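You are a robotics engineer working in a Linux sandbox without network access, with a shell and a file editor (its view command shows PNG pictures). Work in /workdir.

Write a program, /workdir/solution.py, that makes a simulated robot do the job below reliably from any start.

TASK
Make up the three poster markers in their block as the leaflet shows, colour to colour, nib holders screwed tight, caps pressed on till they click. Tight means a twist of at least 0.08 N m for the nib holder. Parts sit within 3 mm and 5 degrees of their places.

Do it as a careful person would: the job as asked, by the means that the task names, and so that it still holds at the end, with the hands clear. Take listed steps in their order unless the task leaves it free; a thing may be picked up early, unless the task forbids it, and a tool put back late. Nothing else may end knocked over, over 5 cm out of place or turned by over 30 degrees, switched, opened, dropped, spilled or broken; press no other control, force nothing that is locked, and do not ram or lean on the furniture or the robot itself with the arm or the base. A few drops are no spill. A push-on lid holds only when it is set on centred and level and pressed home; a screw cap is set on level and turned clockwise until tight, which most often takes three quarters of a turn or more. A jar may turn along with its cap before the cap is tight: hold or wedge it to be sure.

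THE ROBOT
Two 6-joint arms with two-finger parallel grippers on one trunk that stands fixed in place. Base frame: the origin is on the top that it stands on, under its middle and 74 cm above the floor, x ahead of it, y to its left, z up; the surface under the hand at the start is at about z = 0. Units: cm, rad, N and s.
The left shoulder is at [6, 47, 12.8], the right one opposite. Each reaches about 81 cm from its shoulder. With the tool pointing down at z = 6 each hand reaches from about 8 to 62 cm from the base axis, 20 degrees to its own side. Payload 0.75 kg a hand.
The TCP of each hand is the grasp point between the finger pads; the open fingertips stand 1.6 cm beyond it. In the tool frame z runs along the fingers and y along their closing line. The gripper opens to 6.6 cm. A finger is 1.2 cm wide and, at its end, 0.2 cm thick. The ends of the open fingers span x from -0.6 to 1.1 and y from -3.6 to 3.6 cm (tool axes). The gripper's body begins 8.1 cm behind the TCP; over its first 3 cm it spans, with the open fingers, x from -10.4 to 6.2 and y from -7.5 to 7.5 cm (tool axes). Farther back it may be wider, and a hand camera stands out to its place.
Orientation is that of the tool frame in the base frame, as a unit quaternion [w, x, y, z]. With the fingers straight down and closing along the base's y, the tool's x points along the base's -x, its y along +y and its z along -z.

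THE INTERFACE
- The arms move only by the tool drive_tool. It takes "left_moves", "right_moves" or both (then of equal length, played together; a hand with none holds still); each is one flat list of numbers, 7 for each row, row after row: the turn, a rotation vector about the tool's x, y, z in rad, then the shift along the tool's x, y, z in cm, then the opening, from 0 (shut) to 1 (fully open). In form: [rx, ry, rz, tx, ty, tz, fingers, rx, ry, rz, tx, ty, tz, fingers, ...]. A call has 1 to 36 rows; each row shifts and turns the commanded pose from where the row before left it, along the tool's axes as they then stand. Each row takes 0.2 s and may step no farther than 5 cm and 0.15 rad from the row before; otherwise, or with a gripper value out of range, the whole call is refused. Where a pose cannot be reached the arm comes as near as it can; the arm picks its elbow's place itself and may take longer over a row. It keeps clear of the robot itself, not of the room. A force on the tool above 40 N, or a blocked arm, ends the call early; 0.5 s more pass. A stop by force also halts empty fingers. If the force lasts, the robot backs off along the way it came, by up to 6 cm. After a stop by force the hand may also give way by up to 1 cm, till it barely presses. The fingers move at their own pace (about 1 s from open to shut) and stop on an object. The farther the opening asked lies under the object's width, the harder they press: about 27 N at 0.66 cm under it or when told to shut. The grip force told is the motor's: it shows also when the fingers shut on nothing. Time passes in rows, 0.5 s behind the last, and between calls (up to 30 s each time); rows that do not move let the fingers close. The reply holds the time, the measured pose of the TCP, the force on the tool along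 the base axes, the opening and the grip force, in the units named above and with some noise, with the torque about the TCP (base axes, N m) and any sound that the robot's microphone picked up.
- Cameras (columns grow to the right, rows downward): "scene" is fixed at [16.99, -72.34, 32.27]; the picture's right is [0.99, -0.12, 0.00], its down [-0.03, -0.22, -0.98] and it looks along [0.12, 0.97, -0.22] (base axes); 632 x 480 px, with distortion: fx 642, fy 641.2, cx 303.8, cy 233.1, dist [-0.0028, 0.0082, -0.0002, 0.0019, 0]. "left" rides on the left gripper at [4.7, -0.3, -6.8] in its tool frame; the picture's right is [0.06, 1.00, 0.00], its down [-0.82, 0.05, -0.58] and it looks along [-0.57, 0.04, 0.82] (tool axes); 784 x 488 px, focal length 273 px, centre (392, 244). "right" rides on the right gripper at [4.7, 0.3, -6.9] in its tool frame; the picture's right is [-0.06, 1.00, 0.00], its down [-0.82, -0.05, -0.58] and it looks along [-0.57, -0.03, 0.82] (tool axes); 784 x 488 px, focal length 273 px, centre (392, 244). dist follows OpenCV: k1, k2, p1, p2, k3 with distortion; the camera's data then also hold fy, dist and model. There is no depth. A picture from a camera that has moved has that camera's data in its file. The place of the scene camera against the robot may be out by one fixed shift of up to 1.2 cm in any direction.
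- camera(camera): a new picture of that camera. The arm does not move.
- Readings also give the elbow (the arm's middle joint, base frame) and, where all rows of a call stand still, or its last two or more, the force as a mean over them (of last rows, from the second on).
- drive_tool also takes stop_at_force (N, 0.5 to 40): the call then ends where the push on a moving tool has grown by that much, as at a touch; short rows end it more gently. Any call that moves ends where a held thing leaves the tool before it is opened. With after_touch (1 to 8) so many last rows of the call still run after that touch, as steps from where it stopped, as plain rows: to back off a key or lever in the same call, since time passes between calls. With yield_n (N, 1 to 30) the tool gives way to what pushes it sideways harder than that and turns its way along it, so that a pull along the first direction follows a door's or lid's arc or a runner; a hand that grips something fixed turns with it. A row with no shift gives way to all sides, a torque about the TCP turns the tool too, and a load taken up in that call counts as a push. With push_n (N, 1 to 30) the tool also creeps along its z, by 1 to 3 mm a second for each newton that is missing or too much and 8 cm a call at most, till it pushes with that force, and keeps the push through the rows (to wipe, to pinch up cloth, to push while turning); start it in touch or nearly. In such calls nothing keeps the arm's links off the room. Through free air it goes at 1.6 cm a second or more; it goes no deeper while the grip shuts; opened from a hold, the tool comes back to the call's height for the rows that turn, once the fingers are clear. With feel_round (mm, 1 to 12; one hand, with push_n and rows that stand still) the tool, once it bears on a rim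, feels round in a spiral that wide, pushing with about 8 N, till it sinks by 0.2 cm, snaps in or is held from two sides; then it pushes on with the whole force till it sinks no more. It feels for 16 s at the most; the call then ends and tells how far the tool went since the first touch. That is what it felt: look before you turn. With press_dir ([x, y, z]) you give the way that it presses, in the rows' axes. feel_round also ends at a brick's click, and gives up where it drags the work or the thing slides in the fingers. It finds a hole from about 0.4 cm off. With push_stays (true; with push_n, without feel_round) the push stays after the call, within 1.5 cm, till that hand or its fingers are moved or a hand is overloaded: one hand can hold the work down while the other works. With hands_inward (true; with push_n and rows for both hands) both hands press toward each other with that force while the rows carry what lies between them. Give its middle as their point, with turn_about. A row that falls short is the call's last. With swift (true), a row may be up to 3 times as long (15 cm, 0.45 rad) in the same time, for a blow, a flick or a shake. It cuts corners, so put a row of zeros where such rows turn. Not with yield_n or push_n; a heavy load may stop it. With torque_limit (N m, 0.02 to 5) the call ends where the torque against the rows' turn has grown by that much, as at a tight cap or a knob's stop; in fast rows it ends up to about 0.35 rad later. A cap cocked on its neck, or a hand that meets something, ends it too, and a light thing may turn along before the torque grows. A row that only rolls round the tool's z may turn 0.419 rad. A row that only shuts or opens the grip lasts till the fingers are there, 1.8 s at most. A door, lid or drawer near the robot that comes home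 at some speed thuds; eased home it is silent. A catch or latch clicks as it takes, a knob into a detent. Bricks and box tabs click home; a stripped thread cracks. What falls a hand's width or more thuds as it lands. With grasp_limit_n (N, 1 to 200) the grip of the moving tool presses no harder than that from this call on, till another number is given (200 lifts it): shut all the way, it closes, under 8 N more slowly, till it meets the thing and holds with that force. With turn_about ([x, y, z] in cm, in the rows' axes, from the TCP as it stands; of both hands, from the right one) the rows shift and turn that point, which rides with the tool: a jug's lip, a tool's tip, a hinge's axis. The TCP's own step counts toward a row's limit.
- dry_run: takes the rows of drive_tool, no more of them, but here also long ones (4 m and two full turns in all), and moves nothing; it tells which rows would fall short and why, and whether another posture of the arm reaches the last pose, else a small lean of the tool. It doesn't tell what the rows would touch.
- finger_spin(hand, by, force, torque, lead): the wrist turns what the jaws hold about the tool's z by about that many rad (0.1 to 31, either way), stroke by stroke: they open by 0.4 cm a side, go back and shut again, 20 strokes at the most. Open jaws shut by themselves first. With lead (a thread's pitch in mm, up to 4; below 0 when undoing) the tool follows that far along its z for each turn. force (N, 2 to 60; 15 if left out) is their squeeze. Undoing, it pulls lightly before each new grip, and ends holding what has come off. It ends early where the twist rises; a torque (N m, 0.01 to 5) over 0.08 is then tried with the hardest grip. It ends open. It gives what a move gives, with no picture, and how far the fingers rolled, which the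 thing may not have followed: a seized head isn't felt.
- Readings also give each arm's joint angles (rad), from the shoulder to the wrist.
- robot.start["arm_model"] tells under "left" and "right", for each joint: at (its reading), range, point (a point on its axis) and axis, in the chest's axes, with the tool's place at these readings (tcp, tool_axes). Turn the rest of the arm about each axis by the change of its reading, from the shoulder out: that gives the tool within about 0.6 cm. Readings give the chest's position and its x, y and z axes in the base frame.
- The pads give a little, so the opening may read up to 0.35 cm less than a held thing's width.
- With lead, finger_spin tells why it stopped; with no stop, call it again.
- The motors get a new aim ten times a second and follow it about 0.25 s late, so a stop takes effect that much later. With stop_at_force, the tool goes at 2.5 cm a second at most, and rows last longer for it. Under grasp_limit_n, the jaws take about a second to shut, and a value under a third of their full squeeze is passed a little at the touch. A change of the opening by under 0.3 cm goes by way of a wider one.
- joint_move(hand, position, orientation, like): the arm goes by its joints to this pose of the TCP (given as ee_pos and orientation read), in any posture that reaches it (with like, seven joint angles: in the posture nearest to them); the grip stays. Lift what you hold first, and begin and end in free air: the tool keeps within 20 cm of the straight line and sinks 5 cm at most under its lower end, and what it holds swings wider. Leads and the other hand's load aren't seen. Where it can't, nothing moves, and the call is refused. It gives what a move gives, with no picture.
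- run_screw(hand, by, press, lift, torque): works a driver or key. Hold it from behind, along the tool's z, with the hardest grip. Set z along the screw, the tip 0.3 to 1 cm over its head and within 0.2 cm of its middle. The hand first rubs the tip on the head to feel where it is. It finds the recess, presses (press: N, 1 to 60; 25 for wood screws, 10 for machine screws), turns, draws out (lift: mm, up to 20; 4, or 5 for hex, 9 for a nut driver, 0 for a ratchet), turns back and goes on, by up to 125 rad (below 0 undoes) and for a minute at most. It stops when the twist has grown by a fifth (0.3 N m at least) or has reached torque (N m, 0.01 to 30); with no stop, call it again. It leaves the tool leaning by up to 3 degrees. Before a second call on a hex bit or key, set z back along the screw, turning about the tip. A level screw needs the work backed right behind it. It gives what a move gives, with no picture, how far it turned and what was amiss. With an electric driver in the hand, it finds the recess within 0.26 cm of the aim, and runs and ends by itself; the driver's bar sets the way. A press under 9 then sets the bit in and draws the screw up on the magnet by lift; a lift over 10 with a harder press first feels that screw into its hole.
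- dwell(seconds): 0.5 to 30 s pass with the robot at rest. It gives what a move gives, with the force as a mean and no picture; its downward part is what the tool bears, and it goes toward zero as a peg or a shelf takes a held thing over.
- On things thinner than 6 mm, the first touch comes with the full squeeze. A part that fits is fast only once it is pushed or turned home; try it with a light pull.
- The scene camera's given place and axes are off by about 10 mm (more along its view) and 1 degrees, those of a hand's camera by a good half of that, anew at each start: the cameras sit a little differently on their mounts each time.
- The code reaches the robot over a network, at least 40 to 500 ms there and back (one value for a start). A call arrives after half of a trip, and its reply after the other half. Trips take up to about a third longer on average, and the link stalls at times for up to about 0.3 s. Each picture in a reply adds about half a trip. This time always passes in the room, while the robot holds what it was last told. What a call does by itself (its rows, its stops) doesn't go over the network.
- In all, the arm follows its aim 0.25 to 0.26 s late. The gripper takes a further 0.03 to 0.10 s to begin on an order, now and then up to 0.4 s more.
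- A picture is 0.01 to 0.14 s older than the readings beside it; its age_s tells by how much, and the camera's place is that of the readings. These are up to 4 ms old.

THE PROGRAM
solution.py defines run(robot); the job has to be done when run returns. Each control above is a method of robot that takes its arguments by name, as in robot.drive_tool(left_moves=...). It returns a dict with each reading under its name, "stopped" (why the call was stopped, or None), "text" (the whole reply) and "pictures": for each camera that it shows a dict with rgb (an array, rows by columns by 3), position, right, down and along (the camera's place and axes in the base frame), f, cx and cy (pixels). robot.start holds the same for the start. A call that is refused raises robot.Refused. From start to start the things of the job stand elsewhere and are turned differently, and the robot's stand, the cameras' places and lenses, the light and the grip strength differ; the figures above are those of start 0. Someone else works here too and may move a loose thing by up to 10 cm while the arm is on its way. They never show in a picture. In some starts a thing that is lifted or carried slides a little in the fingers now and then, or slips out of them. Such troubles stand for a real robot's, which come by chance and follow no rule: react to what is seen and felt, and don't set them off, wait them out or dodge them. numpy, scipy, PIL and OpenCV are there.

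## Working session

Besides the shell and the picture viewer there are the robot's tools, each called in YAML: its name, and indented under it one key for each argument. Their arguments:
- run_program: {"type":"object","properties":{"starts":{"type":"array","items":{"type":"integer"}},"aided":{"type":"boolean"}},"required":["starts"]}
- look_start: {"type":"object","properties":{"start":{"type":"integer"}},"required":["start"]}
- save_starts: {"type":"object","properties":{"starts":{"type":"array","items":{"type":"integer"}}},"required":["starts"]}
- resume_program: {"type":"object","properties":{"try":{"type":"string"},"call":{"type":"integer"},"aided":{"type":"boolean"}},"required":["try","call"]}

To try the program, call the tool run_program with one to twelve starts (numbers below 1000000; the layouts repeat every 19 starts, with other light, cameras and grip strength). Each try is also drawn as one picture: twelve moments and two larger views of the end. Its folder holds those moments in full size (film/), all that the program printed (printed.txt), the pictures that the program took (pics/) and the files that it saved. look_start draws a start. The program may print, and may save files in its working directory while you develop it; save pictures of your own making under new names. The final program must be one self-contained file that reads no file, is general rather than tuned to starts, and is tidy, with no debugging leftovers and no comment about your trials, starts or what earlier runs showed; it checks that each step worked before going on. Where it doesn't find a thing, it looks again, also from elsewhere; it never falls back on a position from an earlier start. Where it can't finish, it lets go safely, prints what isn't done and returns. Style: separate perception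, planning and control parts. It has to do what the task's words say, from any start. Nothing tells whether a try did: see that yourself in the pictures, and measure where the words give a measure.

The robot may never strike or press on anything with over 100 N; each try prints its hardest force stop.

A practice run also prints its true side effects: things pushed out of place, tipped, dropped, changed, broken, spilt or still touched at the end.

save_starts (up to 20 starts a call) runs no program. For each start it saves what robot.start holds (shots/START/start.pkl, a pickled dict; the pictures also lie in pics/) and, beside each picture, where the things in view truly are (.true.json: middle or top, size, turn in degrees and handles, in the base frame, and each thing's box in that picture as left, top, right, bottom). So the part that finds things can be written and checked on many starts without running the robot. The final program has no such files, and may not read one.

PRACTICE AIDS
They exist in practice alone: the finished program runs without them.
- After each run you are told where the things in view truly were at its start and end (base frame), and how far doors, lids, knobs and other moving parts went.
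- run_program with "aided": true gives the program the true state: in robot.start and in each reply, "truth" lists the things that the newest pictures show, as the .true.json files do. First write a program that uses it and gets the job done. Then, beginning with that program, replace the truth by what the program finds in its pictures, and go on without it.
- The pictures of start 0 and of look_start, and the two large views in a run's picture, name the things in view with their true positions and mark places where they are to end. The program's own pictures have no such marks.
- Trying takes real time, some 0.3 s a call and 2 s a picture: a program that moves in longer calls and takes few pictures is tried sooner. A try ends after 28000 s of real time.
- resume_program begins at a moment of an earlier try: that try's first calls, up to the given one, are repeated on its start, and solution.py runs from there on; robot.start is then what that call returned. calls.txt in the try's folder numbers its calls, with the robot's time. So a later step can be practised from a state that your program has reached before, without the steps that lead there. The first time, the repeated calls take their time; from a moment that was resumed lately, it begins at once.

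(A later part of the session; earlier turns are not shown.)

```bash
cd /workdir; cat src/f_planning.py src/g_arm.py
```

```text
# ======================================================================
# Planning: free room, grips, routes and the way of a part to its place
# ======================================================================

HANGING = np.diag([-1.0, 1.0, -1.0])
APPROACH = 4.5
CAMERA_PLACE = (4.7, 0.0, -6.8)
SWEEP_STEP = 0.135
FIRST_VIEWS = ((24, 42, 28, -90, 0), (20, 38, 28, -90, 25), (33, 18, 26, -90, 0), (17, 16, 28, -90, 25), (27, 12, 27, 0, 30))
FURTHER_VIEWS = ((22, 30, 26, 0, 0), (34, 34, 26, 0, 15), (22, 8, 26, -45, 0), (30, 10, 26, -120, 10), (26, 26, 26, 90, 0))
TILTS = (0, 12, 24, 35, 45, 52, 60, 90, 120, 128, 135, 145)


def tool_pose(position, azimuth=0.0, tilt=0.0):
    """Fingers down, then swung by tilt so that they point along the azimuth."""
    return pose(position, rot(azimuth * Z) @ rot(-tilt * Y) @ HANGING)


def backed(tool, distance):
    return tool @ pose(-distance * Z)


def shell(low, high, spacing=1.7):
    """Points on the faces of a box."""
    axes = [np.linspace(a, b, int(np.ceil((b - a) / spacing)) + 1) for a, b in zip(low, high)]
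    points = np.stack(np.meshgrid(*axes), -1).reshape(-1, 3)
    return points[((points == low) | (points == high)).any(1)]


HAND_BOXES = (((-2.2, -7.5, -10.5), (2.2, 7.5, -7.6)), ((-3.6, -2.5, -14.0), (3.0, 2.5, -9.0)),
              ((2.0, -1.1, -9.7), (6.2, 1.1, -7.7)), ((-10.4, -2.4, -14.0), (-5.5, 2.4, -9.6)),
              ((-11.5, -2.4, -12.8), (-10.4, 2.4, -11.4)))
HAND_BODY = np.vstack([balls(shell(*box), 0.7) for box in HAND_BOXES] + [balls(np.outer([-15, -17.5, -20], Z), 4.3)])
FINGER_SECTIONS = ((1.6, -0.4, 1.0, 0.2), (0.8, -0.6, 1.1, 0.55), (-0.4, -0.9, 1.3, 1.1), (-1.7, -1.3, 1.6, 1.65),
                   (-3.0, -1.8, 2.0, 2.2), (-4.2, -2.2, 2.6, 2.5), (-5.5, -2.6, 2.9, 2.6), (-6.7, -2.3, 2.5, 2.6))
FINGER = np.array([[x, y, z] for z, low, high, thick in FINGER_SECTIONS
                   for x in np.linspace(low, high, 3 if z > -2 else 5) for y in (0.1 * (1.6 - z), thick)])


def hand_balls(*openings):
    finger = np.vstack([FINGER + opening / 2 * Y for opening in openings])
    return np.vstack([HAND_BODY, balls(finger, 0.3), balls(finger * [1, -1, 1], 0.3)])


def part_balls(shape, frame):
    """Balls that fill a part, in the frame that the part's pose is given in."""
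    heights = np.linspace(shape.radius, shape.height - shape.radius, 7)
    return balls(apply(frame, np.outer(heights, Z)), shape.radius + 0.2)


def arm_solids(chain, q):
    tool, joints, _ = chain.frames(q)
    boxes = HAND_BOXES + (((-2.6, -6, -7.6), (2.9, 6, 1.6)), ((-4, -4, -23), (4, 4, -14)))
    return ([solid(tool @ pose(np.add(a, b) / 2), np.subtract(b, a) / 2 + 1.5) for a, b in boxes]
            + [rod(joints[1], joints[2], 7.5), rod(joints[2], joints[4], 6)])


def robot_solids(chains):
    mast = [rod(0 * Z, 5 * Z, 5.0), rod(0 * Z, 12 * Z, 3.6), rod(10 * Z, np.array([-12.0, 0, 55]), 3.5)]
    feet = [chain.shoulder * [1, 1, 0] for chain in chains]
    return mast + [rod(foot, foot + height * Z, radius) for foot in feet for height, radius in ((1.5, 10.5), (17, 7.0))]


def posture(chain, tool):
    """Joint angles for a pose, clear of the joints' ends and of a straight wrist, or None."""
    for q in chain.postures(tool):
        if q[4] > 0.25 and q[2] > 0.2 and chain.margin(q) > 0.07:
            return q
    return None


def strain(q):
    """How awkward a posture is."""
    return 2.5 * max(0.6 - q[2], 0) + 4 * max(0.6 - q[4], q[4] - 1.9, 0) + 0.15 * abs(q[3]) + 0.05 * abs(q[5]) + 0.3 * max(q[2] - 2.2, 0)


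def crowding(clearance):
    return 3.0 * max(1 - clearance / 1.3, 0) ** 2


def home_posture(chain):
    side = np.sign(chain.shoulder[1])
    return posture(chain, tool_pose(chain.shoulder * [1, 1, 0] + [22, -6 * side, 29], -0.25 * side, 15 * DEG))


def joint_steps(chain, a, b, spacing):
    ends = [chain.frames(q)[0] for q in (a, (a + b) / 2, b)]
    length = sum(norm(v[:3, 3] - u[:3, 3]) + 14 * norm(rotvec(inv(u) @ v)) for u, v in zip(ends, ends[1:]))
    count = int(max(length, 10 * np.abs(b - a).max()) / spacing) + 1
    return [a + (b - a) * k / count for k in range(1, count + 1)]


def route(chain, start, goal, room, hand, margin):
    """Joint waypoints from one posture to another that keep a margin from everything, or None."""
    def beside(q, tools):
        found = (posture(chain, tool) for tool in tools)
        return next(([near] for near in found if near is not None and np.abs(near - q).max() < 1.6), [])

    def raised(q, lift):
        tool = chain.forward(q)
        inward = unit((chain.shoulder - tool[:3, 3]) * [1, 1, 0])
        return beside(q, [shifted(tool, lift * (Z + pull * inward)) for pull in (0, 0.5, 1.0)])

    def exits(q):
        back = beside(q, [backed(chain.forward(q), 5)])
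        return [[], *(raised(q, lift) for lift in (4, 9, 16)), back, *(back + raised(drawn, 9) for drawn in back)]

    ends = [(chain.forward(q)[:3, 3], room.arm_clearance(chain, q, hand)) for q in (start, goal)]
    known = {}

    def free(a, b):
        key = (a.tobytes(), b.tobytes())
        if key not in known:
            steps = joint_steps(chain, a, b, 1.6)
            known[key] = all(room.arm_clearance(chain, q, hand) > min(margin, *(
                gap - 0.15 + 0.06 * margin * norm(chain.forward(q)[:3, 3] - at) for at, gap in ends)) for q in steps[::3] + steps)
        return known[key]

    home, outs, ins = home_posture(chain), exits(start), exits(goal)
    middles = [[]] + [[q] for q in raised((start + goal) / 2, 8) + raised((start + goal) / 2, 16)] + [[home]]
    middles += [[np.r_[home[:3], start[3:]], np.r_[home[:3], goal[3:]]]]
    middles += [[np.r_[start[0], home[1:3], start[3:]], np.r_[goal[0], home[1:3], goal[3:]]]]
    ways = [[start, *a, *m, *b[::-1], goal] for a in outs for m in middles for b in ins]
    ways.sort(key=lambda way: sum(np.abs((b - a) * [3, 3, 2, 1, 1, 0.6]).sum() + 0.1 for a, b in zip(way, way[1:])))
    return next((way[1:] for way in ways if all(free(a, b) for a, b in zip(way, way[1:]))), None)


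def paced(chain, waypoints, room, hand):
    """Joint angles for the rows of a route: far apart in free air, close together near things and at the end."""
    fine = [q for a, b in zip(waypoints, waypoints[1:]) for q in joint_steps(chain, a, b, 0.7)]
    strides = [1 + 1.5 * max(room.arm_clearance(chain, q, hand), 0) for q in fine]
    rows, k = [], -1
    while k < len(fine) - 1:
        k += int(min(1 + (len(fine) - 2 - k) / 2.5, 2 + 2 * len(rows), *strides[k + 1:k + 8]))
        rows.append(fine[k])
    return rows


def survey_poses(chain, further=False):
    """Tool poses high over the table from which a hand's camera sees its half of it."""
    side = np.sign(chain.shoulder[1])
    spots = FURTHER_VIEWS if further else FIRST_VIEWS
    return [tool_pose((x, side * y, z), side * azimuth * DEG, tilt * DEG) for x, y, z, azimuth, tilt in spots]


def in_picture(tool, points):
    """Which points lie within the upper edge of the hand camera's picture."""
    x, _, z = apply(inv(tool), points).T
    return x < 4.9 + 0.12 * z


def lookouts(chain, room, tool, hand, load, watched):
    """Postures beside a pose from which the camera sees past the load to some points: the best on each side."""
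    ways = [unit(way * [1, 1, 0]) for way in (np.cross(Z, tool[:3, 1]), chain.shoulder - tool[:3, 3])]
    backs, options = [0 * Z] + [length * way for way in ways for length in (2, 4)], {-1: [], 1: []}
    for side in (-2.8, 2.8, -1.5, 1.5):
        for back in backs:
            beside = shifted(tool @ pose(side * Y), back)
            q = posture(chain, beside)
            clear = -1 if q is None else room.arm_clearance(chain, q, hand)
            if clear > 0.2:
                unseen = room.plus(load(beside)).hides(watched, apply(beside, CAMERA_PLACE)) | ~in_picture(beside, watched)
                options[np.sign(side)].append((3 * unseen.mean() + 0.3 * crowding(clear) + 0.5 * strain(q) + 0.05 * norm(back), q))
    best = [min(some, key=lambda option: option[0]) for some in options.values() if some]
    return [q for _, q in sorted(best, key=lambda option: option[0])]


def sweep(chain, q, point, room, hand):
    """Postures that turn the tool clockwise about an upright axis, as far as it is free to both sides of q."""
    tool, halves = chain.forward(q), []
    for way in (1, -1):
        half = [q]
        while True:
            step = chain.inverse(turned(tool, way * len(half) * SWEEP_STEP * Z, point), half[-1])
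            if (step is None or chain.margin(step) < 0.12 or min(step[2], step[4]) < 0.2
                    or np.abs(step - half[-1]).max() > 2 * SWEEP_STEP or room.arm_clearance(chain, step, hand) < 0.4):
                break
            half.append(step)
        halves.append(half)
    return halves[0][::-1] + halves[1][1:]


def nearest(path, q):
    return int(np.argmin(np.linalg.norm(np.array(path) - q, axis=1)))


class Grip:
    """A way to hold a part: how high on it, how far tilted off its axis, and with which side up."""

    def __init__(self, arm, kind, height, tilt, flipped):
        self.arm, self.kind, self.height, self.tilt, self.flipped = arm, kind, height, tilt, flipped
        pad = np.array([0.33, 0, 0.9 + 0.2 * np.sin(tilt * DEG)])
        self.tool = tool_pose(height * Z, 0, tilt * DEG) @ pose(rotation=rot(np.pi * flipped * Z)) @ pose(-pad)
        self.width = 2 * SHAPES[kind].radius


def grips_for(arms, kind):
    return [Grip(arm, kind, height, tilt, flipped) for arm in arms for height in RULES[kind].heights for tilt in TILTS
            for flipped in (False, True) if tilt or not flipped]


class Stance:
    """One grip on a part that is at one pose."""

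    def __init__(self, grip, part, opening, cost):
        self.grip, self.part, self.opening, self.cost = grip, part, opening, cost
        self.tool = part @ grip.tool


class Rest:
    """A place of a part, as all the poses that look alike, and how high it lifts to get clear of it.

    A grip costs more for each time that it is listed as having failed.
    """

    def __init__(self, kind, frame, room, rise=2.5, final=False, failed=()):
        self.kind, self.room, self.rise, self.final, self.failed = kind, room, rise, final, failed
        count = 4 if kind == "barrel" else 24
        if abs(frame[2, 2]) > 0.5:
            self.poses = [frame @ pose(rotation=rot(2 * np.pi * k / count * Z)) for k in range(count)]
        else:
            down = heading(frame[:3, :3].T @ -Z)
            self.poses = [frame @ pose(rotation=rot((down + lean) * Z)) for lean in ((0,) if count == 4 else (0, -0.3, 0.3))]
        self.with_part = room.plus(part_solids(SHAPES[kind], frame))
        self.known = {}

    def stance(self, grip):
        if grip not in self.known:
            self.known[grip] = self.seek(grip)
        return self.known[grip]

    def seek(self, grip):
        chain, rule = grip.arm.chain, RULES[self.kind]
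        extra = rule.placing(grip) if self.final else 0.3 * grip.flipped
        short, lowest = rule.short(grip) if self.final else 0.0, hand_balls(grip.width)
        if extra is None or (apply(self.poses[0] @ grip.tool, lowest[:, :3])[:, 2] - lowest[:, 3]).min() < -0.15:
            return None
        options = []
        for k, part in enumerate(self.poses):
            part = shifted(part, short * Z)
            tool = part @ grip.tool
            if tool[2, 2] > -0.45 or norm(apply(tool, -20 * Z) - chain.shoulder) > 61:
                continue
            path = [posture(chain, t) for t in (tool, backed(tool, APPROACH), shifted(tool, (self.rise - short) * Z))]
            if all(q is not None for q in path) and np.ptp(path, axis=0).max() < 1.3:
                askew = 1.0 if k and len(self.poses) == 3 else 0.0
                watched = apply(part, np.outer(grip.height + np.array([-1.3, 0, 1.0]), Z))
                unseen = self.room.hides(watched, apply(backed(tool, APPROACH), CAMERA_PLACE), 0.5).sum()
                hardship = 8 * max(0.75 - path[2][2], 0) if self.final else 2.0 * unseen
                options.append((extra + askew + hardship + 1.5 * self.failed.count(grip) + max(map(strain, path)), part, path))
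        best = None
        for cost, part, path in sorted(options, key=lambda option: option[0]):
            if best and cost >= best.cost:
                break
            for gap, penalty in ((0.5, 0),) if self.final else ((1.1, 0), (0.6, 0.8)):
                hand = hand_balls(grip.width + 2 * gap, grip.width)
                clear = self.room.arm_clearance(chain, path[0], hand, table=False)
                if clear > 0:
                    halfway = backed(part @ grip.tool, APPROACH / 2)
                    clear = min(clear, self.room.clearance(halfway, hand, table=False),
                                self.room.arm_clearance(chain, path[1], hand), self.room.arm_clearance(chain, path[2], hand))
                if clear > 0 and self.with_part.clearance(part @ grip.tool, HAND_BODY, table=False) > 0:
                    total = cost + penalty + crowding(clear) + 0.4 * crowding(self.room.clearance(part @ grip.tool, HAND_BODY))
                    if best is None or total < best.cost:
                        best = Stance(grip, part, grip.width + 2 * gap, total)
                if clear > 1.3:
                    break
        return best


def cheapest(stances):
    return min(filter(None, stances), key=lambda stance: stance.cost, default=None)


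class InHand:
    """The place of a part that is held: there is only the one grip."""

    def __init__(self, grip, frame):
        self.held = Stance(grip, frame, grip.width, 0.0)

    def stance(self, grip):
        return self.held if grip is self.held.grip else None


def free_spots(room, chains, count=3):
    """Roomy places on the table, first of all where both arms reach."""
    grid = np.stack(np.meshgrid(np.arange(10, 44, 1.5), np.arange(-27, 30, 1.5), [1.0]), -1).reshape(-1, 3)
    space = room.distances(grid).min(0)
    reach = np.max([np.linalg.norm((grid - chain.shoulder)[:, :2], axis=1) for chain in chains], 0)
    score = np.where(space > 3, np.minimum(space, 8) - 0.4 * np.maximum(reach - 54, 0), -np.inf)
    spots = []
    while len(spots) < count and score.max() > -np.inf:
        spots.append(grid[score.argmax()] * [1, 1, 0])
        score[np.linalg.norm(grid - spots[-1], axis=1) < 8] = -np.inf
    return spots


def stopovers(kind, room, chains):
    """Where and how a part may be put down on its way, to be gripped anew, each with a cost."""
    shape, rests = SHAPES[kind], []
    for spot in free_spots(room, chains):
        frames = [(level_pose(*spot[:2], yaw), 3.0) for yaw in RULES[kind].standing_yaws]
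        frames += [(lying_pose(shape, spot, k * np.pi / 6), RULES[kind].laying_cost) for k in range(12)]
        for frame, cost in frames:
            clear = room.clearance(np.eye(4), part_balls(shape, frame), table=False)
            if clear > 1.0:
                rests.append((Rest(kind, frame, room), cost + 0.2 * (4 - clear)))
    return rests


def plan_moves(start, goal, grips, between_rests):
    """The cheapest way from one rest to another: its cost and a list of (stance to pick, stance to put down), or None."""
    def move(a, b):
        ends = (b, a) if b is goal and a is not start else (a, b)
        pairs = [(a.stance(g), b.stance(g)) for g in grips if all(end.stance(g) for end in ends)]
        return min(((p.cost + q.cost, [(p, q)]) for p, q in pairs), key=lambda m: m[0], default=(np.inf, None))

    best = move(start, goal)
    if best[0] > 4:
        rests = between_rests()
        firsts = [(rest, cost + total, moves) for rest, cost in rests if cost < best[0]
                  for total, moves in [move(start, rest)] if moves]
        for rest, cost, moves in sorted(firsts, key=lambda first: first[1]):
            if cost < best[0]:
                total, last = move(rest, goal)
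                best = (cost + total, moves + last) if cost + total < best[0] else best
        if best[1] is None:
            lasts = [(rest, cost + total, moves) for rest, cost in rests for total, moves in [move(rest, goal)] if moves]
            for a, cost_a, first in sorted(firsts, key=lambda m: m[1])[:8]:
                for b, cost_b, last in sorted(lasts, key=lambda m: m[1])[:8]:
                    total, middle = move(a, b)
                    if cost_a + total + cost_b < best[0]:
                        best = (cost_a + total + cost_b, first + middle + last)
    return best


class Rule:
    """What sets one kind of part apart when it is put in its place.

    Its foot goes in at the height mouth, rests at the height foot and is fast at the height home. In the fingers
    it looks farther from the camera than it is, by bias. A grip is at one of the heights on the part and tilted
    by most degrees at most; it costs per_degree for each degree away from the best tilt.
    """

    def __init__(self, mouth, foot, home, bias, heights, best, most, per_degree, standing_yaws=(0,), laying_cost=5.0):
        self.mouth, self.foot, self.home, self.bias, self.heights = mouth, foot, home, bias, heights
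        self.best, self.most, self.per_degree = best, most, per_degree
        self.standing_yaws, self.laying_cost = standing_yaws, laying_cost

    def short(self, grip):
        """How far above its end the fingers have to let the part go."""
        return max(self.mouth + 1.5 - grip.height - self.foot, 0.0) if grip.kind == "cartridge" else 0.0

    def placing(self, grip):
        """The cost of setting the part in with a grip, or None if the camera could not watch its foot."""
        if grip.flipped or grip.tilt > self.most or not in_picture(grip.tool, 0 * Z):
            return None
        return abs(grip.tilt - self.best) * self.per_degree + 0.3 * self.short(grip)


RULES = {"barrel": Rule(BLOCK_SIZE[2], SOCKET_FLOOR, SOCKET_FLOOR, 0.1, (4.6,), 24, 60, 0.03, (0, np.pi / 6, np.pi / 3), 3.2),
         "cartridge": Rule(NECK_TOP, 1.25, 1.25, -0.04, (10.7, 9.0, 7.0, 6.0), 24, 52, 0.05, ()),
         "nib holder": Rule(12.75, 10.65, 10.05, -0.15, (1.8,), 0, 52, 0.15),
         "cap": Rule(15.35, 13.25, 13.1, -0.08, (1.9,), 0, 52, 0.1)}


# ======================================================================
# Control: one arm
# ======================================================================

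JOINT_PLAY = np.array([0.17, 1.0, 0.42, 0.18, 0.3, 0.22]) * DEG
ROW_SHIFT, ROW_TURN, MAX_ROWS = 4.7, 0.14, 36


def read_pose(reply, side):
    w, x, y, z = reply[side + "_orientation"]
    return pose(reply[side + "_ee_pos"], Rotation.from_quat([x, y, z, w]).as_matrix())


def camera_pose(picture):
    u, _, v = np.linalg.svd(np.stack([picture["right"], picture["down"], picture["along"]], 1))
    return pose(picture["position"], u @ v)


class Arm:
    """Drives one arm in true coordinates.

    The joints read off by fixed offsets and lag their aim by some play. The offsets come from
    the calibration; the play, and the aim that the robot holds, are learnt from every move.
    """

    def __init__(self, robot, side):
        start = robot.start
        self.robot, self.side = robot, side
        self.chain = Chain(start["arm_model"][side], np.array(start["chest position"]))
        self.offsets, self.play, self.clicked = np.zeros(6), JOINT_PLAY.copy(), False
        self.read(start)
        self.aim = self.reading.copy()
        self.opening = float(np.clip(self.width / FULL_OPENING, 0, 1))
        self.given_mount = inv(read_pose(start, side)) @ camera_pose(start["pictures"][side])
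        self.mount, self.balance, self.table_tint = self.given_mount, np.ones(3), np.zeros(2)
        self.held, self.grasp, self.hold = None, None, None

    def read(self, reply):
        """Merges the joint readings with the finer reading of the tool's pose."""
        q = np.array(reply[self.side + "_joint angles"])[self.chain.used]
        tool, jac = self.chain.jacobian(q)
        read = read_pose(reply, self.side)
        weights = 1 / np.array([0.02, 0.02, 0.02, 0.0008, 0.0008, 0.0008])
        jac = weights[:, None] * jac
        error = weights * np.r_[read[:3, 3] - tool[:3, 3], rotvec(read @ inv(tool))]
        self.reading = q + np.linalg.solve(jac.T @ jac + np.eye(6) / 0.0006 ** 2, jac.T @ error)
        self.width = reply[self.side + "_gripper_width"]
        self.force, self.torque = np.array(reply[self.side + "_wrist_force"]), np.array(reply[self.side + "_wrist_torque"])
        self.clicked |= any(sound in str(reply.get("heard")) for sound in ("snap", "click"))
        self.reply = reply

    @property
    def q(self):
        return self.reading + self.offsets

    @property
    def tool(self):
        return self.chain.forward(self.q)

    def strides(self, start, end, swift):
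        """The way between two joint aims in pieces that a row can take, as (aim, step of the tool)."""
        for count in itertools.count(1):
            aims = np.linspace(start, end, count + 1)
            tools = [self.chain.forward(aim) for aim in aims]
            steps = [untwist(inv(a) @ b) for a, b in zip(tools, tools[1:])]
            if all(norm(step[:3]) < ROW_SHIFT and norm(step[3:]) < ROW_TURN * (3 if swift else 1) for step in steps):
                return list(zip(aims[1:], steps))

    def send(self, aims, **options):
        """Plays a list of joint aims; tells whether the arm went all the way."""
        rows = [row for a, b in zip([self.aim] + aims, aims) for row in self.strides(a, b, options.get("swift"))]
        for k in range(0, len(rows), MAX_ROWS):
            chunk = rows[k:k + MAX_ROWS]
            moves = [float(v) for _, step in chunk for v in (*step[3:], *step[:3], self.opening)]
            self.read(self.robot.drive_tool(**{self.side + "_moves": moves}, **options))
            if self.reply["stopped"] or "out of reach" in self.reply["text"]:
                self.aim = self.reading.copy()
                return False
            self.aim = chunk[-1][0]
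        return True

    def follow(self, path, rest=True, learn=True, **options):
        """Takes the joints along a path of true angles, leading each by its play."""
        path = [q - self.offsets for q in path]
        aims, before, way = [], self.reading, np.zeros(6)
        run = np.zeros(6)
        for q in path:
            step = q - before
            now = np.where(np.abs(step) > 0.01 * DEG, np.sign(step), way)
            run = np.where(now == way, run, 0) + np.abs(step)
            aims.append(q + now * self.play)
            before, way = q, now
        done = self.send(aims + ([aims[-1], aims[-1], path[-1]] if rest else []), **options)
        if done and learn:
            short = path[-1] - self.reading
            moved = run > 0.25 * DEG
            self.aim = self.aim - np.where(moved, 0.5, 0.3) * np.clip(short, -2 * DEG, 2 * DEG)
            self.play = np.clip(self.play + 0.15 * moved * way * short, 0.4 * JOINT_PLAY, 1.8 * JOINT_PLAY)
        return done

    def line(self, goal, step=3.0, turn=0.1, start=None):
        """Joint angles along the straight way to a pose, or None if the arm cannot follow it."""
        q = self.q if start is None else start
        here, path = self.chain.forward(q), []
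        gap = untwist(inv(here) @ goal)
        count = int(max(norm(gap[:3]) / step, norm(gap[3:]) / turn)) + 1
        for k in range(1, count + 1):
            q = self.chain.inverse(between(here, goal, k / count), q)
            if q is None or self.chain.margin(q - self.offsets) < 0.02:
                return None
            path.append(q)
        return path

    def grip(self, width, rows=1, **options):
        self.opening = float(np.clip(width / FULL_OPENING, 0, 1))
        return self.send([self.aim] * rows, **options)

    def push(self, force, rows=4, **options):
        """Presses straight down with a force."""
        down = [float(v) for v in self.tool[:3, :3].T @ -Z]
        self.send([self.aim] * rows, push_n=force, press_dir=down, **options)
        self.aim = self.reading.copy()

    def shoot(self):
        return Shot(self, self.robot.camera(camera=self.side)["pictures"][self.side])


class Shot:
    """A picture with the readings that go with it, so that it can be placed anew after calibrating."""

    def __init__(self, arm, picture):
        self.arm, self.picture, self.reading, self.width = arm, picture, arm.reading.copy(), arm.width
        self.load = [apply(arm.grasp, hull) for hull in arm.held.shape.hulls()] if arm.held else []
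        self.block = None

    def view(self):
        arm = self.arm
        tool = arm.chain.forward(self.reading + arm.offsets)
        view = View(self.picture, tool @ arm.mount, arm.balance, arm.table_tint)
        view.fingers = view.cover(finger_hulls(self.width), tool)
        view.hidden = view.fingers | view.cover(self.load, tool)
        return view


def calibrate(arms, shots, block):
    """Sets the joint offsets of both arms so that all shots agree on the block; returns its pose.

    A shot that shows the block holds its pose in the camera's frame and the covariance of that.
    """
    spread = np.r_[np.tile(np.array([1.5, 0.4, 0.5, 2.5, 2.0, 4.0]) * DEG, 2), 30, 30, 1]
    slack = np.diag([0.08, 0.08, 0.06, 0.003, 0.003, 0.002]) ** 2
    shots = [shot for shot in shots if shot.block]
    whiten = [np.linalg.inv(np.linalg.cholesky(4 * shot.block[1] + slack)) for shot in shots]

    def misfits(x):
        place = inv(block @ level_pose(*x[12:]))
        tools = [shot.arm.chain.forward(shot.reading + x[6 * arms.index(shot.arm):][:6]) for shot in shots]
        return np.array([w @ untwist(place @ tool @ shot.arm.mount @ shot.block[0]) for shot, tool, w in zip(shots, tools, whiten)])

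    x, trust = np.r_[arms[0].offsets, arms[1].offsets, 0, 0, 0], 1.0
    for _ in range(2):
        x, _ = gauss_newton(lambda y: np.r_[y / spread, (trust * misfits(y)).ravel()], x, 3)
        trust = 1 / np.sqrt(1 + np.sum(misfits(x) ** 2, 1, keepdims=True) / 25)
    arms[0].offsets, arms[1].offsets = x[:6], x[6:12]
    return block @ level_pose(*x[12:])
```

```bash
cd /workdir; cat src/h_hands.py
```

```text
# ======================================================================
# Control: moving, looking, picking up and putting down
# ======================================================================

class Setback(Exception):
    """A step did not work out; the job makes things safe, looks again and tries anew."""


class Hands:
    """Both arms in the scene, and the skills that all steps share."""

    def __init__(self, robot):
        self.robot = robot
        self.arms = [Arm(robot, side) for side in ("left", "right")]
        self.chains = [arm.chain for arm in self.arms]
        self.scene = Scene(robot_solids(self.chains))
        self.busy = self.arms[0]
        self.turns = dict.fromkeys(COLOURS, 0.0)

    def other(self, arm):
        return self.arms[1 - self.arms.index(arm)]

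    def room_for(self, arm, *without):
        other = self.other(arm)
        return self.scene.room(arm.held, other.held, *without).plus(arm_solids(other.chain, other.q))

    def hand(self, arm):
        """Balls that fill the hand and what it holds."""
        if arm.held:
            return np.vstack([hand_balls(arm.width), part_balls(arm.held.shape, arm.grasp)])
        return hand_balls(max(arm.width, arm.opening * FULL_OPENING))

    def look(self, arm):
        return arm.shoot().view()

    def drive(self, arm, path, **options):
        done = arm.follow(path, **options)
        self.check_hold(arm)
        if not done:
            raise Setback(f"the {arm.side} arm was stopped")

    def check_hold(self, arm):
        part = arm.held
        if part and arm.width < part.shape.radius:
            arm.held = None
            self.scene.forget(part)
            raise Setback(f"the {part} slipped out of the fingers")

    def way(self, arm, goal):
        """Joint angles that lead round everything to a pose or to a posture, or None."""
        q = posture(arm.chain, goal) if goal.ndim == 2 else goal
        if q is None:
            return None
        room, hand, home = self.room_for(arm), self.hand(arm), home_posture(arm.chain)
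        options = ([route(arm.chain, a, b, room, hand, margin) for a, b in zip(stops, stops[1:])]
                   for margin in (2.0, 0.7) for stops in ((arm.q, q), (arm.q, home, q)))
        legs = next(filter(all, options), None)
        return legs and paced(arm.chain, sum(legs, [arm.q]), room, hand)

    def travel(self, arm, goal):
        path = self.way(arm, goal)
        if path is None:
            raise Setback(f"the {arm.side} arm has no free way")
        self.drive(arm, path)

    def slide(self, arm, goal, within=None, step=3.0, **options):
        """Moves the tool straight to a pose, and again till it is within so many cm of it."""
        for _ in range(3 if within else 1):
            path = arm.line(goal, step)
            if path:
                self.drive(arm, path, **options)
            miss = norm(arm.tool[:3, 3] - goal[:3, 3])
            if within and miss < within:
                break
        if path is None or (within and miss > 0.9):
            raise Setback(f"the {arm.side} arm does not reach")

    def park(self, arm):
        home = home_posture(arm.chain)
        if np.abs(arm.q - home).max() > 0.15:
            self.travel(arm, home)

    def engage(self, arm):
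        """Gives one arm the table, with the other out of the way."""
        self.busy = arm
        self.park(self.other(arm))
        return arm

    def approach(self, stance):
        """Brings the open fingers before a stance."""
        arm = self.engage(stance.grip.arm)
        arm.opening = stance.opening / FULL_OPENING
        self.travel(arm, backed(stance.tool, APPROACH))
        return arm

    def get_clear(self, arm):
        """Lets go of all that the hand does not carry, and draws it back and up."""
        def go(*goals):
            paths = [path for path in map(arm.line, goals) if path and room.arm_clearance(arm.chain, path[-1], hand) > least]
            if paths:
                self.drive(arm, paths[0])

        room, hand = self.room_for(arm), self.hand(arm)
        least = min(room.arm_clearance(arm.chain, arm.q, hand) - 0.3, 0.5)
        if not arm.held:
            arm.grip(max(arm.width, 3.6), grasp_limit_n=200)
        if not arm.held and arm.tool[2, 3] < 20:
            go(backed(arm.tool, APPROACH))
        if arm.tool[2, 3] < 26:
            go(*[shifted(arm.tool, lift * Z) for lift in (10, 6, 3)])

    def tour(self, arm, further):
        """Shots of the table from several places."""
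        self.park(self.other(arm))
        arm.opening, shots = float(not arm.held), []
        for tool in survey_poses(arm.chain, further):
            path = self.way(arm, tool)
            if path:
                self.drive(arm, path)
                shots.append(arm.shoot())
        return shots

    def survey(self):
        """Calibrates cameras and arms, and finds the block, the parts and what is in the way."""
        scene, shots = self.scene, [Shot(arm, self.robot.start["pictures"][arm.side]) for arm in self.arms]
        scene.clutter = [solid(pose((25, 0, 6)), (25, 38, 7))]
        for arm in self.arms:
            arm.grip(FULL_OPENING / 2)
        narrow = [arm.shoot() for arm in self.arms]
        for further in (False, True):
            for arm, extra in zip(self.arms, narrow):
                shots += self.tour(arm, further)
                pictures = [(shot.picture, shot.width) for shot in [s for s in shots if s.arm is arm][1:4] + [extra]]
                arm.mount = fit_mount(pictures, arm.given_mount, fit_mount(pictures[:1], arm.given_mount)[0])[0]
            if self.place_block(shots):
                views, scene.clutter, scene.parts = [shot.view() for shot in shots], [], {}
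                scene.clutter = find_clutter(views, scene.room())
                scene.parts = find_parts(views, ALL_PARTS, scene.room())
                if not scene.missing() and min(part.score for part in scene.parts.values()) > SURE:
                    break
        if scene.block is None:
            raise Setback("the block was not found")
        scene.holder = holder_pose(scene.parts.values())

    def place_block(self, shots):
        scene, fits = self.scene, []
        for shot in shots:
            view = shot.view()
            fit = find_block(view, view.hidden)
            if fit:
                shot.block = inv(view.camera) @ fit.pose, np.linalg.inv(fit.info)
                fits.append((fit, read_tags(view, fit.pose, view.hidden)))
        fits.sort(key=lambda f: -f[0].sigma[:3].max())
        colours = {slot: colour for _, tags in fits for slot, colour in tags.items()}
        if len(set(colours.values())) < 3:
            return False
        scene.slots = {colour: slot for slot, colour in colours.items()}
        scene.block = calibrate(self.arms, shots, levelled(fits[-1][0].pose))
        for arm in self.arms:
            arm.balance = arm.balance * white_balance([shot.view() for shot in shots if shot.arm is arm], scene.block)
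            arm.table_tint = table_tint([shot.view() for shot in shots if shot.arm is arm])
        return True

    def search(self):
        """Looks over the table till the block and all parts are found again, or there is no other view."""
        scene, shots, found = self.scene, [], False
        for further in (False, True):
            for arm in (self.busy, self.other(self.busy)):
                shots += self.tour(arm, further)
                views = [shot.view() for shot in shots]
                found = scene.seek_block(views)
                if found:
                    scene.seek_parts(views, [arm.held for arm in self.arms])
                    if not scene.missing():
                        return
        if not found:
            raise Setback("the block was not found")

    def pick(self, part, stance, rise):
        """Grips a part as planned, after a last look at it, and lifts it."""
        arm, grip = self.approach(stance), stance.grip
        frame = self.sight_loose(arm, part) @ inv(part.frame) @ stance.part
        if part.kind != "barrel" and part.upright:
            frame = pose(frame[:3, 3], rot(align(stance.part[:3, 2], frame[:3, 2])) @ stance.part[:3, :3])
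        tool, part.frame, arm.hold = frame @ grip.tool, frame, grip
        self.slide(arm, backed(tool, 2.2))
        self.slide(arm, tool, within=0.18)
        grasp = inv(arm.tool) @ frame
        self.close_on(arm, part)
        arm.held, arm.grasp = part, shifted(grasp, -apply(grasp, grip.height * Z)[1] * Y)
        self.scene.lifted.add(part.key)
        self.slide(arm, shifted(arm.tool, rise * Z), step=1.5)

    def close_on(self, arm, part, **options):
        arm.grip(0, **options)
        if abs(arm.width + 0.15 - 2 * part.shape.radius) > 0.3:
            self.scene.forget(part)
            raise Setback(f"the fingers did not close on the {part}")

    def sight_loose(self, arm, part):
        """The exact pose of a part that should be before the fingers."""
        view, room = self.look(arm), self.scene.room(part)
        fit = fit_loose(view, part, room, (24, 16, 10, 6, 4, 2))
        if fit.share * paint(view, part.at(fit.pose), room)[0] < (0.15 if part.kind == "cartridge" else 0.4):
            self.scene.forget(part)
            raise Setback(f"the {part} is not where it was")
        return fit.pose

    def sight_held(self, arm, view):
        """Renews the held part's pose in the fingers."""
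        fit = fit_held(view, arm.held, arm.tool, arm.grasp)
        if fit.share > 0.3:
            arm.grasp = inv(arm.tool) @ fit.pose

    def release(self, arm, opening):
        """Eases off, opens the fingers and draws them back from the part."""
        part = arm.held
        part.frame, arm.held = arm.tool @ arm.grasp, None
        arm.send([arm.reading.copy()])
        arm.grip(opening)
        self.slide(arm, shifted(backed(arm.tool, APPROACH), 0.3 * Z))

    def put_down(self, arm, stance):
        part = arm.held
        self.travel(arm, shifted(stance.part @ inv(arm.grasp), 2.5 * Z))
        self.sight_held(arm, self.look(arm))
        tool = stance.part @ inv(arm.grasp)
        self.slide(arm, shifted(tool, 0.8 * Z))
        self.slide(arm, shifted(tool, -0.25 * Z), step=0.4, learn=False)
        self.release(arm, stance.opening)
        part.frame = pose(part.frame[:3, 3] * [1, 1, 0] + stance.part[2, 3] * Z, stance.part)
        part.frame = settled(self.sight_loose(arm, part), part.frame)


class Fitting:
    """Guides a held part by sight onto the axis of its marker and down into its place."""

    def __init__(self, hands, stance):
        self.hands, self.scene, self.stance, self.arm = hands, hands.scene, stance, stance.grip.arm
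        self.part, self.rule = self.arm.held, RULES[stance.grip.kind]
        self.axis = self.scene.axis(self.part.colour)
        self.turn, self.away = inv(self.axis) @ stance.part, np.cross(stance.tool[:3, 1], Z)

    @property
    def foot(self):
        return apply(inv(self.axis), (self.arm.tool @ self.arm.grasp)[:3, 3] - self.rule.bias * self.away)

    def over(self, height, bias=0.0):
        """The tool's pose that has the foot at this height on the axis, the part as upright as the arm can."""
        arm, planned = self.arm, self.stance.tool
        foot = shifted(self.axis @ pose(height * Z, self.turn), (self.rule.bias + bias) * self.away)
        for share in (1.0, 0.6, 0.3, 0.0):
            tool = pose(foot[:3, 3], between(planned, foot @ inv(arm.grasp), share)) @ pose(-arm.grasp[:3, 3])
            if posture(arm.chain, tool) is not None:
                break
        return tool

    def watch(self, first=False):
        """Renews the part's pose in the fingers and that of the axis; tells whether the axis was seen."""
        scene, colour, view = self.scene, self.part.colour, self.hands.look(self.arm)
        self.hands.sight_held(self.arm, view)
        block = scene.sight_block(view, scene.block) if first or self.part.kind == "barrel" else None
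        if block:
            scene.move_block(block.pose)
            self.axis = block.pose @ inv(scene.block) @ scene.axis(colour)
        if self.part.kind == "barrel":
            return bool(block)
        marker = fit_marker(view, scene, colour, levelled(self.axis), 0.5 if first else 0.15, self.part)
        seen = marker.share > 0.35 and marker.count > 22
        self.axis = marker.pose if seen else self.axis
        return seen

    def come_near(self):
        hands, arm, mouth = self.hands, self.arm, self.rule.mouth
        marks = [[x, y, mouth - depth] for depth in (0, 2) for x, y in ((1, 0), (0, 1), (-1, 0), (0, -1))]
        if self.part.kind == "barrel":
            marks = [[x, y, mouth + 0.2] for x in (-1.4, 1.4) for y in (-3.6, -2.0, -1.2, 1.2, 4.0)]
        tool, marker = self.over(mouth + 1.4), self.scene.marker(self.part.colour)
        for goal in lookouts(arm.chain, hands.room_for(arm, *marker), tool, hands.hand(arm),
                             lambda at: part_solids(self.part.shape, at @ arm.grasp), apply(self.axis, marks)) or [tool]:
            hands.travel(arm, goal)
            if self.watch(first=True):
                return
        raise Setback(f"the place for the {self.part} is not where it was")

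    def insert(self):
        """Aims anew, and then a little nearer or farther, till the part goes in all the way."""
        hands, arm, mouth = self.hands, self.arm, self.rule.mouth
        for bias in (0, 0, -0.15, 0.15, -0.3, 0.3):
            hands.slide(arm, self.over(mouth + 1.3), within=0.4)
            self.watch()
            if self.enter(bias) and self.lower(bias):
                return
            hands.slide(arm, shifted(arm.tool, (mouth + 0.7 - self.foot[2]) * Z), step=0.7, learn=False)
        raise Setback(f"the {self.part} does not go in")

    def enter(self, bias):
        hands, arm, mouth = self.hands, self.arm, self.rule.mouth
        hands.slide(arm, self.over(mouth + 0.35, bias), within=0.08)
        hands.slide(arm, self.over(mouth - 0.7, bias), step=0.3, learn=False)
        if self.part.kind == "barrel" and self.foot[2] > mouth - 0.4:
            arm.push(6, feel_round=4)
            hands.check_hold(arm)
            self.axis = self.axis @ pose(self.foot * [1, 1, 0] - bias * self.axis[:3, :3].T @ self.away)
        return self.foot[2] < mouth - 0.4

    def lower(self, bias):
        hands, arm, end = self.hands, self.arm, self.stance.part[2, 3]
        if self.part.kind == "nib holder":
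            end = NECK_TOP
            hands.slide(arm, self.over(end + 0.55, bias), within=0.08)
        hands.slide(arm, self.over(end - 0.25, bias), step=float(np.clip((self.foot[2] - end) / 5, 0.3, 1)), learn=False)
        down = self.foot[2] < max(self.rule.mouth - 1.5, end + 0.6)
        if down and self.part.kind == "cap" and not arm.clicked:
            hands.slide(arm, self.over(end - 0.9, bias), step=0.3, learn=False)
        return down


SCREW_GRIP, TIGHT_TWIST = 20.0, 0.16
FEWEST_TURNS, FREE_TURNS, MOST_TURNS = 2.3, 2.75, 5.5
STEPS_PER_TURN = 2 * np.pi / SWEEP_STEP


class Screwing:
    """Turns a nib holder stroke by stroke along a clockwise path of the fingers round it.

    Fingers that slip on a tight nib holder would roll it out of the grip. So the strokes are quick only
    while the thread runs free; then they go in small steps, and the twist is read after each.
    """

    def __init__(self, hands, stance, nib, path):
        if len(path) < 6:
            raise Setback(f"there is no room to turn the {nib}")
        self.hands, self.arm, self.opening, self.nib, self.path = hands, stance.grip.arm, stance.opening, nib, np.array(path)
        self.first, self.last = self.index, len(path) - 1
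        self.pace = 2.8 if self.arm.tool[2, 2] < -0.99 else 0.95
        self.idle_twists = [0.05]

    @property
    def index(self):
        return nearest(self.path, self.arm.q)

    def onward(self, steps, pace):
        """Joint angles that lead so many steps along the path from where the arm is, pace steps apart at most."""
        places = self.index + np.linspace(0, steps, int(abs(steps) / pace) + 2)
        angles = np.stack([np.interp(places, np.arange(self.last + 1), joint) for joint in self.path.T], 1)
        return list(self.arm.q + angles[1:] - angles[0])

    def wind(self, end):
        """Turns the open fingers to a place on the path, and centres them."""
        arm, goal = self.arm, self.arm.chain.forward(self.path[end])
        if end != self.index:
            self.hands.drive(arm, self.onward(end - self.index, self.pace), learn=False, swift=True)
        if norm(arm.tool[:2, 3] - goal[:2, 3]) > 0.15 or abs(arm.tool[2, 3] - goal[2, 3]) > 0.35:
            self.hands.slide(arm, goal, within=0.18)

    def stroke(self, turns, turning):
        """Grips, has turning(steps) turn by so much at the most, and lets go; tells whether the twist ended it."""
        steps = int(np.sign(turns) * min(np.ceil(abs(turns) * STEPS_PER_TURN), self.last))
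        start = int(np.clip(self.index, -min(steps, 0), self.last - max(steps, 0)))
        self.wind(start)
        self.hands.close_on(self.arm, self.nib, grasp_limit_n=SCREW_GRIP)
        stiff = turning(steps)
        self.hands.turns[self.nib.colour] += (self.index - start) / STEPS_PER_TURN
        self.arm.grip(self.opening, grasp_limit_n=200)
        if stiff is None:
            raise Setback(f"the fingers lost the {self.nib}")
        return stiff

    def quickly(self, steps):
        arm, path = self.arm, self.onward(steps, self.pace)
        if not arm.follow(path + path[-1:] * 2, rest=False, learn=False, swift=True, torque_limit=TIGHT_TWIST / 2):
            return "torque" in str(arm.reply["stopped"]) or None
        self.idle_twists.append(arm.torque[2])
        return False

    def gently(self, steps):
        arm = self.arm
        for q in self.onward(steps, 0.75):
            twists, limit = [], np.median(self.idle_twists[:9]) + TIGHT_TWIST
            while len(twists) < 3 and (not twists or np.mean(twists) > limit):
                if not arm.follow([q] * 3, rest=False, learn=False) or arm.width < 1.6 * self.nib.shape.radius:
                    return None
                twists.append(arm.torque[2])
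            if np.mean(twists) > limit:
                return True
            self.idle_twists.append(twists[0])
        return False

    def tighten(self):
        """Tells whether the nib holder has become tight."""
        turns, colour = self.hands.turns, self.nib.colour
        while turns[colour] < MOST_TURNS:
            free = FREE_TURNS - turns[colour]
            if (free < 0.05 or self.stroke(free, self.quickly)) and self.stroke(0.45 if free < 0.05 else 0.12, self.gently):
                return True
        return False

    def loosen(self):
        """Turns back a little, so that a nib holder that sits askew can drop onto its thread."""
        self.stroke(-0.5, self.quickly)

    def leave(self):
        """Turns the open fingers back, so that the nib holder cannot cling to one of them as they rise."""
        self.wind(max(self.index - 3, 0))
```

```bash
cd /workdir; cat src/i_job.py
```

```text
# ======================================================================
# Control: the job, step by step as in the leaflet
# ======================================================================

MOST_SETBACKS, MOST_REPEATS = 16, 5


class Job(Hands):
    def __init__(self, robot):
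        super().__init__(robot)
        self.grips = {kind: grips_for(self.arms, kind) for kind in SHAPES}
        self.failed = {key: [] for key in ALL_PARTS}

    def carry_out(self):
        """Goes through the steps; after a setback it gets clear, looks again and goes on."""
        setbacks = []
        while len(setbacks) < MOST_SETBACKS and max(map(setbacks.count, setbacks), default=0) < MOST_REPEATS:
            try:
                for arm in (self.busy, self.other(self.busy)) if setbacks else ():
                    self.get_clear(arm)
                if self.scene.block is None:
                    self.survey()
                elif setbacks:
                    self.search()
                for kind in SHAPES:
                    self.do_step(kind)
                break
            except (Setback, self.robot.Refused) as setback:
                print(f"Setback: {setback}.")
                setbacks.append(str(setback))
        self.finish()

    def finish(self):
        """Puts down what is still held, takes the hands clear and tells how far the job got."""
        for arm in (self.busy, self.other(self.busy)):
            for step in (self.lay_aside, self.get_clear, self.park) if self.undone() else (self.park,):
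                try:
                    step(arm)
                except (Setback, self.robot.Refused) as setback:
                    print(f"Setback: {setback}.")
        print("Not done: " + ", ".join(self.undone()) + "." if self.undone() else "All three markers are made up.")

    def undone(self):
        parts = self.scene.parts
        return [f"{colour} {kind}" for kind, colour in ALL_PARTS if (kind, colour) not in parts or not parts[kind, colour].fast]

    def lay_aside(self, arm):
        if arm.held:
            rests = stopovers(arm.held.kind, self.scene.room(arm.held), self.chains)
            stance = cheapest(rest.stance(arm.hold) for rest, _ in rests)
            if stance is None:
                raise Setback(f"there is no room to put the {arm.held} down")
            self.put_down(self.engage(arm), stance)

    def do_step(self, kind):
        """Puts the three parts of one kind in their places and makes each fast."""
        scene = self.scene
        while True:
            parts = [part for part in scene.parts.values() if part.kind == kind and not part.fast]
            placed = [part for part in parts if part.placed]
            if placed:
                self.fasten(placed[0])
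            elif parts:
                self.bring(parts)
            else:
                lost = [Part(kind, colour, None) for colour in COLOURS if (kind, colour) not in scene.parts]
                if not lost:
                    return
                scene.place(lost[0], RULES[kind].foot)
                self.visit(lost[0])

    def plan(self, part):
        """The cost of taking a part to its place, and the grips for it, by way of the table if need be."""
        scene, rule, arm, failed = self.scene, RULES[part.kind], self.busy, self.failed[part.key]
        room = scene.room(part)
        start = (InHand(arm.hold, arm.tool @ arm.grasp) if arm.held is part
                 else Rest(part.kind, part.frame, room, self.rise(part), failed=failed))
        goal = Rest(part.kind, scene.axis(part.colour) @ pose(rule.foot * Z), scene.room(part, *scene.marker(part.colour)),
                    rule.mouth - rule.foot + 1.4, True, failed)
        return plan_moves(start, goal, self.grips[part.kind], lambda: stopovers(part.kind, room, self.chains))

    def rise(self, part):
        return HOLDER_SIZE[2] + 0.7 if part.in_holder else 2.5

    def choose(self, parts):
        """The part to take next, with its plan: the one in hand, else the first easy one for the farther sockets."""
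        shoulder = self.chains[int(np.mean([part.middle[1] for part in parts]) < 0)].shoulder
        parts = sorted(parts, key=lambda part: -norm(self.scene.axis(part.colour)[:3, 3] - shoulder))
        plans = []
        for part in [self.busy.held] if self.busy.held else parts:
            plans.append((*self.plan(part), part))
            if plans[-1][0] < (3.0 if part.kind == "cartridge" else np.inf):
                break
        _, moves, part = min(plans, key=lambda plan: plan[0])
        return part, moves

    def bring(self, parts):
        """Takes one of the parts to its place."""
        part, moves = self.choose(parts)
        while not part.placed:
            if moves is None:
                raise Setback(f"no grip takes the {part} to its place")
            pick, put = moves[0]
            arm = self.engage(put.grip.arm)
            self.failed[part.key].append(put.grip)
            if not arm.held:
                self.pick(part, pick, self.rise(part))
            if len(moves) > 1:
                self.put_down(arm, put)
                self.failed[part.key].pop()
                moves = self.plan(part)[1]
            else:
                self.set_in(put)

    def set_in(self, stance):
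        fitting = Fitting(self, stance)
        arm, part = fitting.arm, fitting.part
        fitting.come_near()
        arm.clicked, self.turns[part.colour] = False, 0.0
        fitting.insert()
        self.release(arm, stance.opening)
        part.fast = part.kind == "cap" and arm.clicked
        self.scene.place(part, fitting.rule.home if part.fast else fitting.rule.foot)
        self.confirm(arm, part)

    def confirm(self, arm, part):
        """Makes sure that a part before the fingers is in its place; returns its marker's axis as seen."""
        scene, view = self.scene, self.look(arm)
        fit = fit_marker(view, scene, part.colour, scene.axis(part.colour))
        seen = part.at(fit.pose @ pose(part.frame[2, 3] * Z))
        if fit.share < 0.3 or fit.count < 20 or presence(view, seen, scene.room(part)) < 0.55:
            scene.forget(part)
            raise Setback(f"the {part} is not in its place")
        return fit.pose

    def visit(self, part):
        """Brings open fingers before a placed part; returns their stance and the marker's axis as seen."""
        rest = Rest(part.kind, part.frame, self.scene.room(*self.scene.marker(part.colour)), 0.0, True)
        stance = cheapest(map(rest.stance, self.grips[part.kind]))
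        if stance is None:
            self.scene.forget(part)
            raise Setback(f"the place of the {part} is out of reach")
        return stance, self.confirm(self.approach(stance), part)

    def fasten(self, part):
        if part.kind == "nib holder":
            self.screw(part)
        elif part.kind == "cap":
            self.press(part)
        part.fast = True
        self.scene.place(part, RULES[part.kind].home)

    def screw(self, nib):
        """Turns a nib holder tight, with the fingers as upright as they can be."""
        stance, axis = self.visit(nib)
        arm, frame = stance.grip.arm, pose(apply(axis, nib.frame[2, 3] * Z), stance.part)
        entry = frame @ stance.grip.tool
        upright = next((frame @ grip.tool for grip in self.grips[nib.kind] if grip.arm is arm and not grip.flipped
                        and posture(arm.chain, frame @ grip.tool) is not None), entry)
        self.slide(arm, backed(entry, 2.2))
        for tool in (entry, upright) if stance.grip.tilt else (entry,):
            self.slide(arm, tool, within=0.15)
        room = self.room_for(arm, *self.scene.marker(nib.colour))
        screwing = Screwing(self, stance, nib, sweep(arm.chain, arm.line(upright)[-1], frame[:3, 3], room, self.hand(arm)))
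        tight = screwing.tighten()
        if tight and self.turns[nib.colour] < FEWEST_TURNS:
            screwing.loosen()
            tight = screwing.tighten()
        screwing.leave()
        if stance.grip.tilt:
            screwing.wind(screwing.first)
            self.slide(arm, entry)
        self.slide(arm, backed(arm.tool, APPROACH))
        if not tight:
            nib.placed = False
            raise Setback(f"the thread of the {nib} does not take")
        self.scene.place(nib, RULES[nib.kind].home)
        self.confirm(arm, nib)

    def press(self, cap):
        """Presses on a cap's top with the shut fingers till it clicks."""
        stance, axis = self.visit(cap)
        arm, tip = stance.grip.arm, np.array([0.9 if stance.grip.tilt else 0.4, 0, 1.6])
        home = pose(apply(axis, (RULES[cap.kind].home + cap.shape.height) * Z), stance.tool) @ pose(-tip)
        arm.grip(0)
        arm.clicked = False
        self.slide(arm, shifted(home, 0.9 * Z), within=0.12)
        self.slide(arm, home, step=0.3, learn=False)
        for force in (16, 25):
            if not arm.clicked:
                arm.push(force, rows=8)
        proud = arm.tool[2, 3] - home[2, 3]
        self.slide(arm, shifted(arm.tool, 1.5 * Z), step=0.5, learn=False)
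        if not arm.clicked and abs(proud) > 0.2:
            raise Setback(f"the {cap} did not click")


def run(robot):
    Job(robot).carry_out()
```

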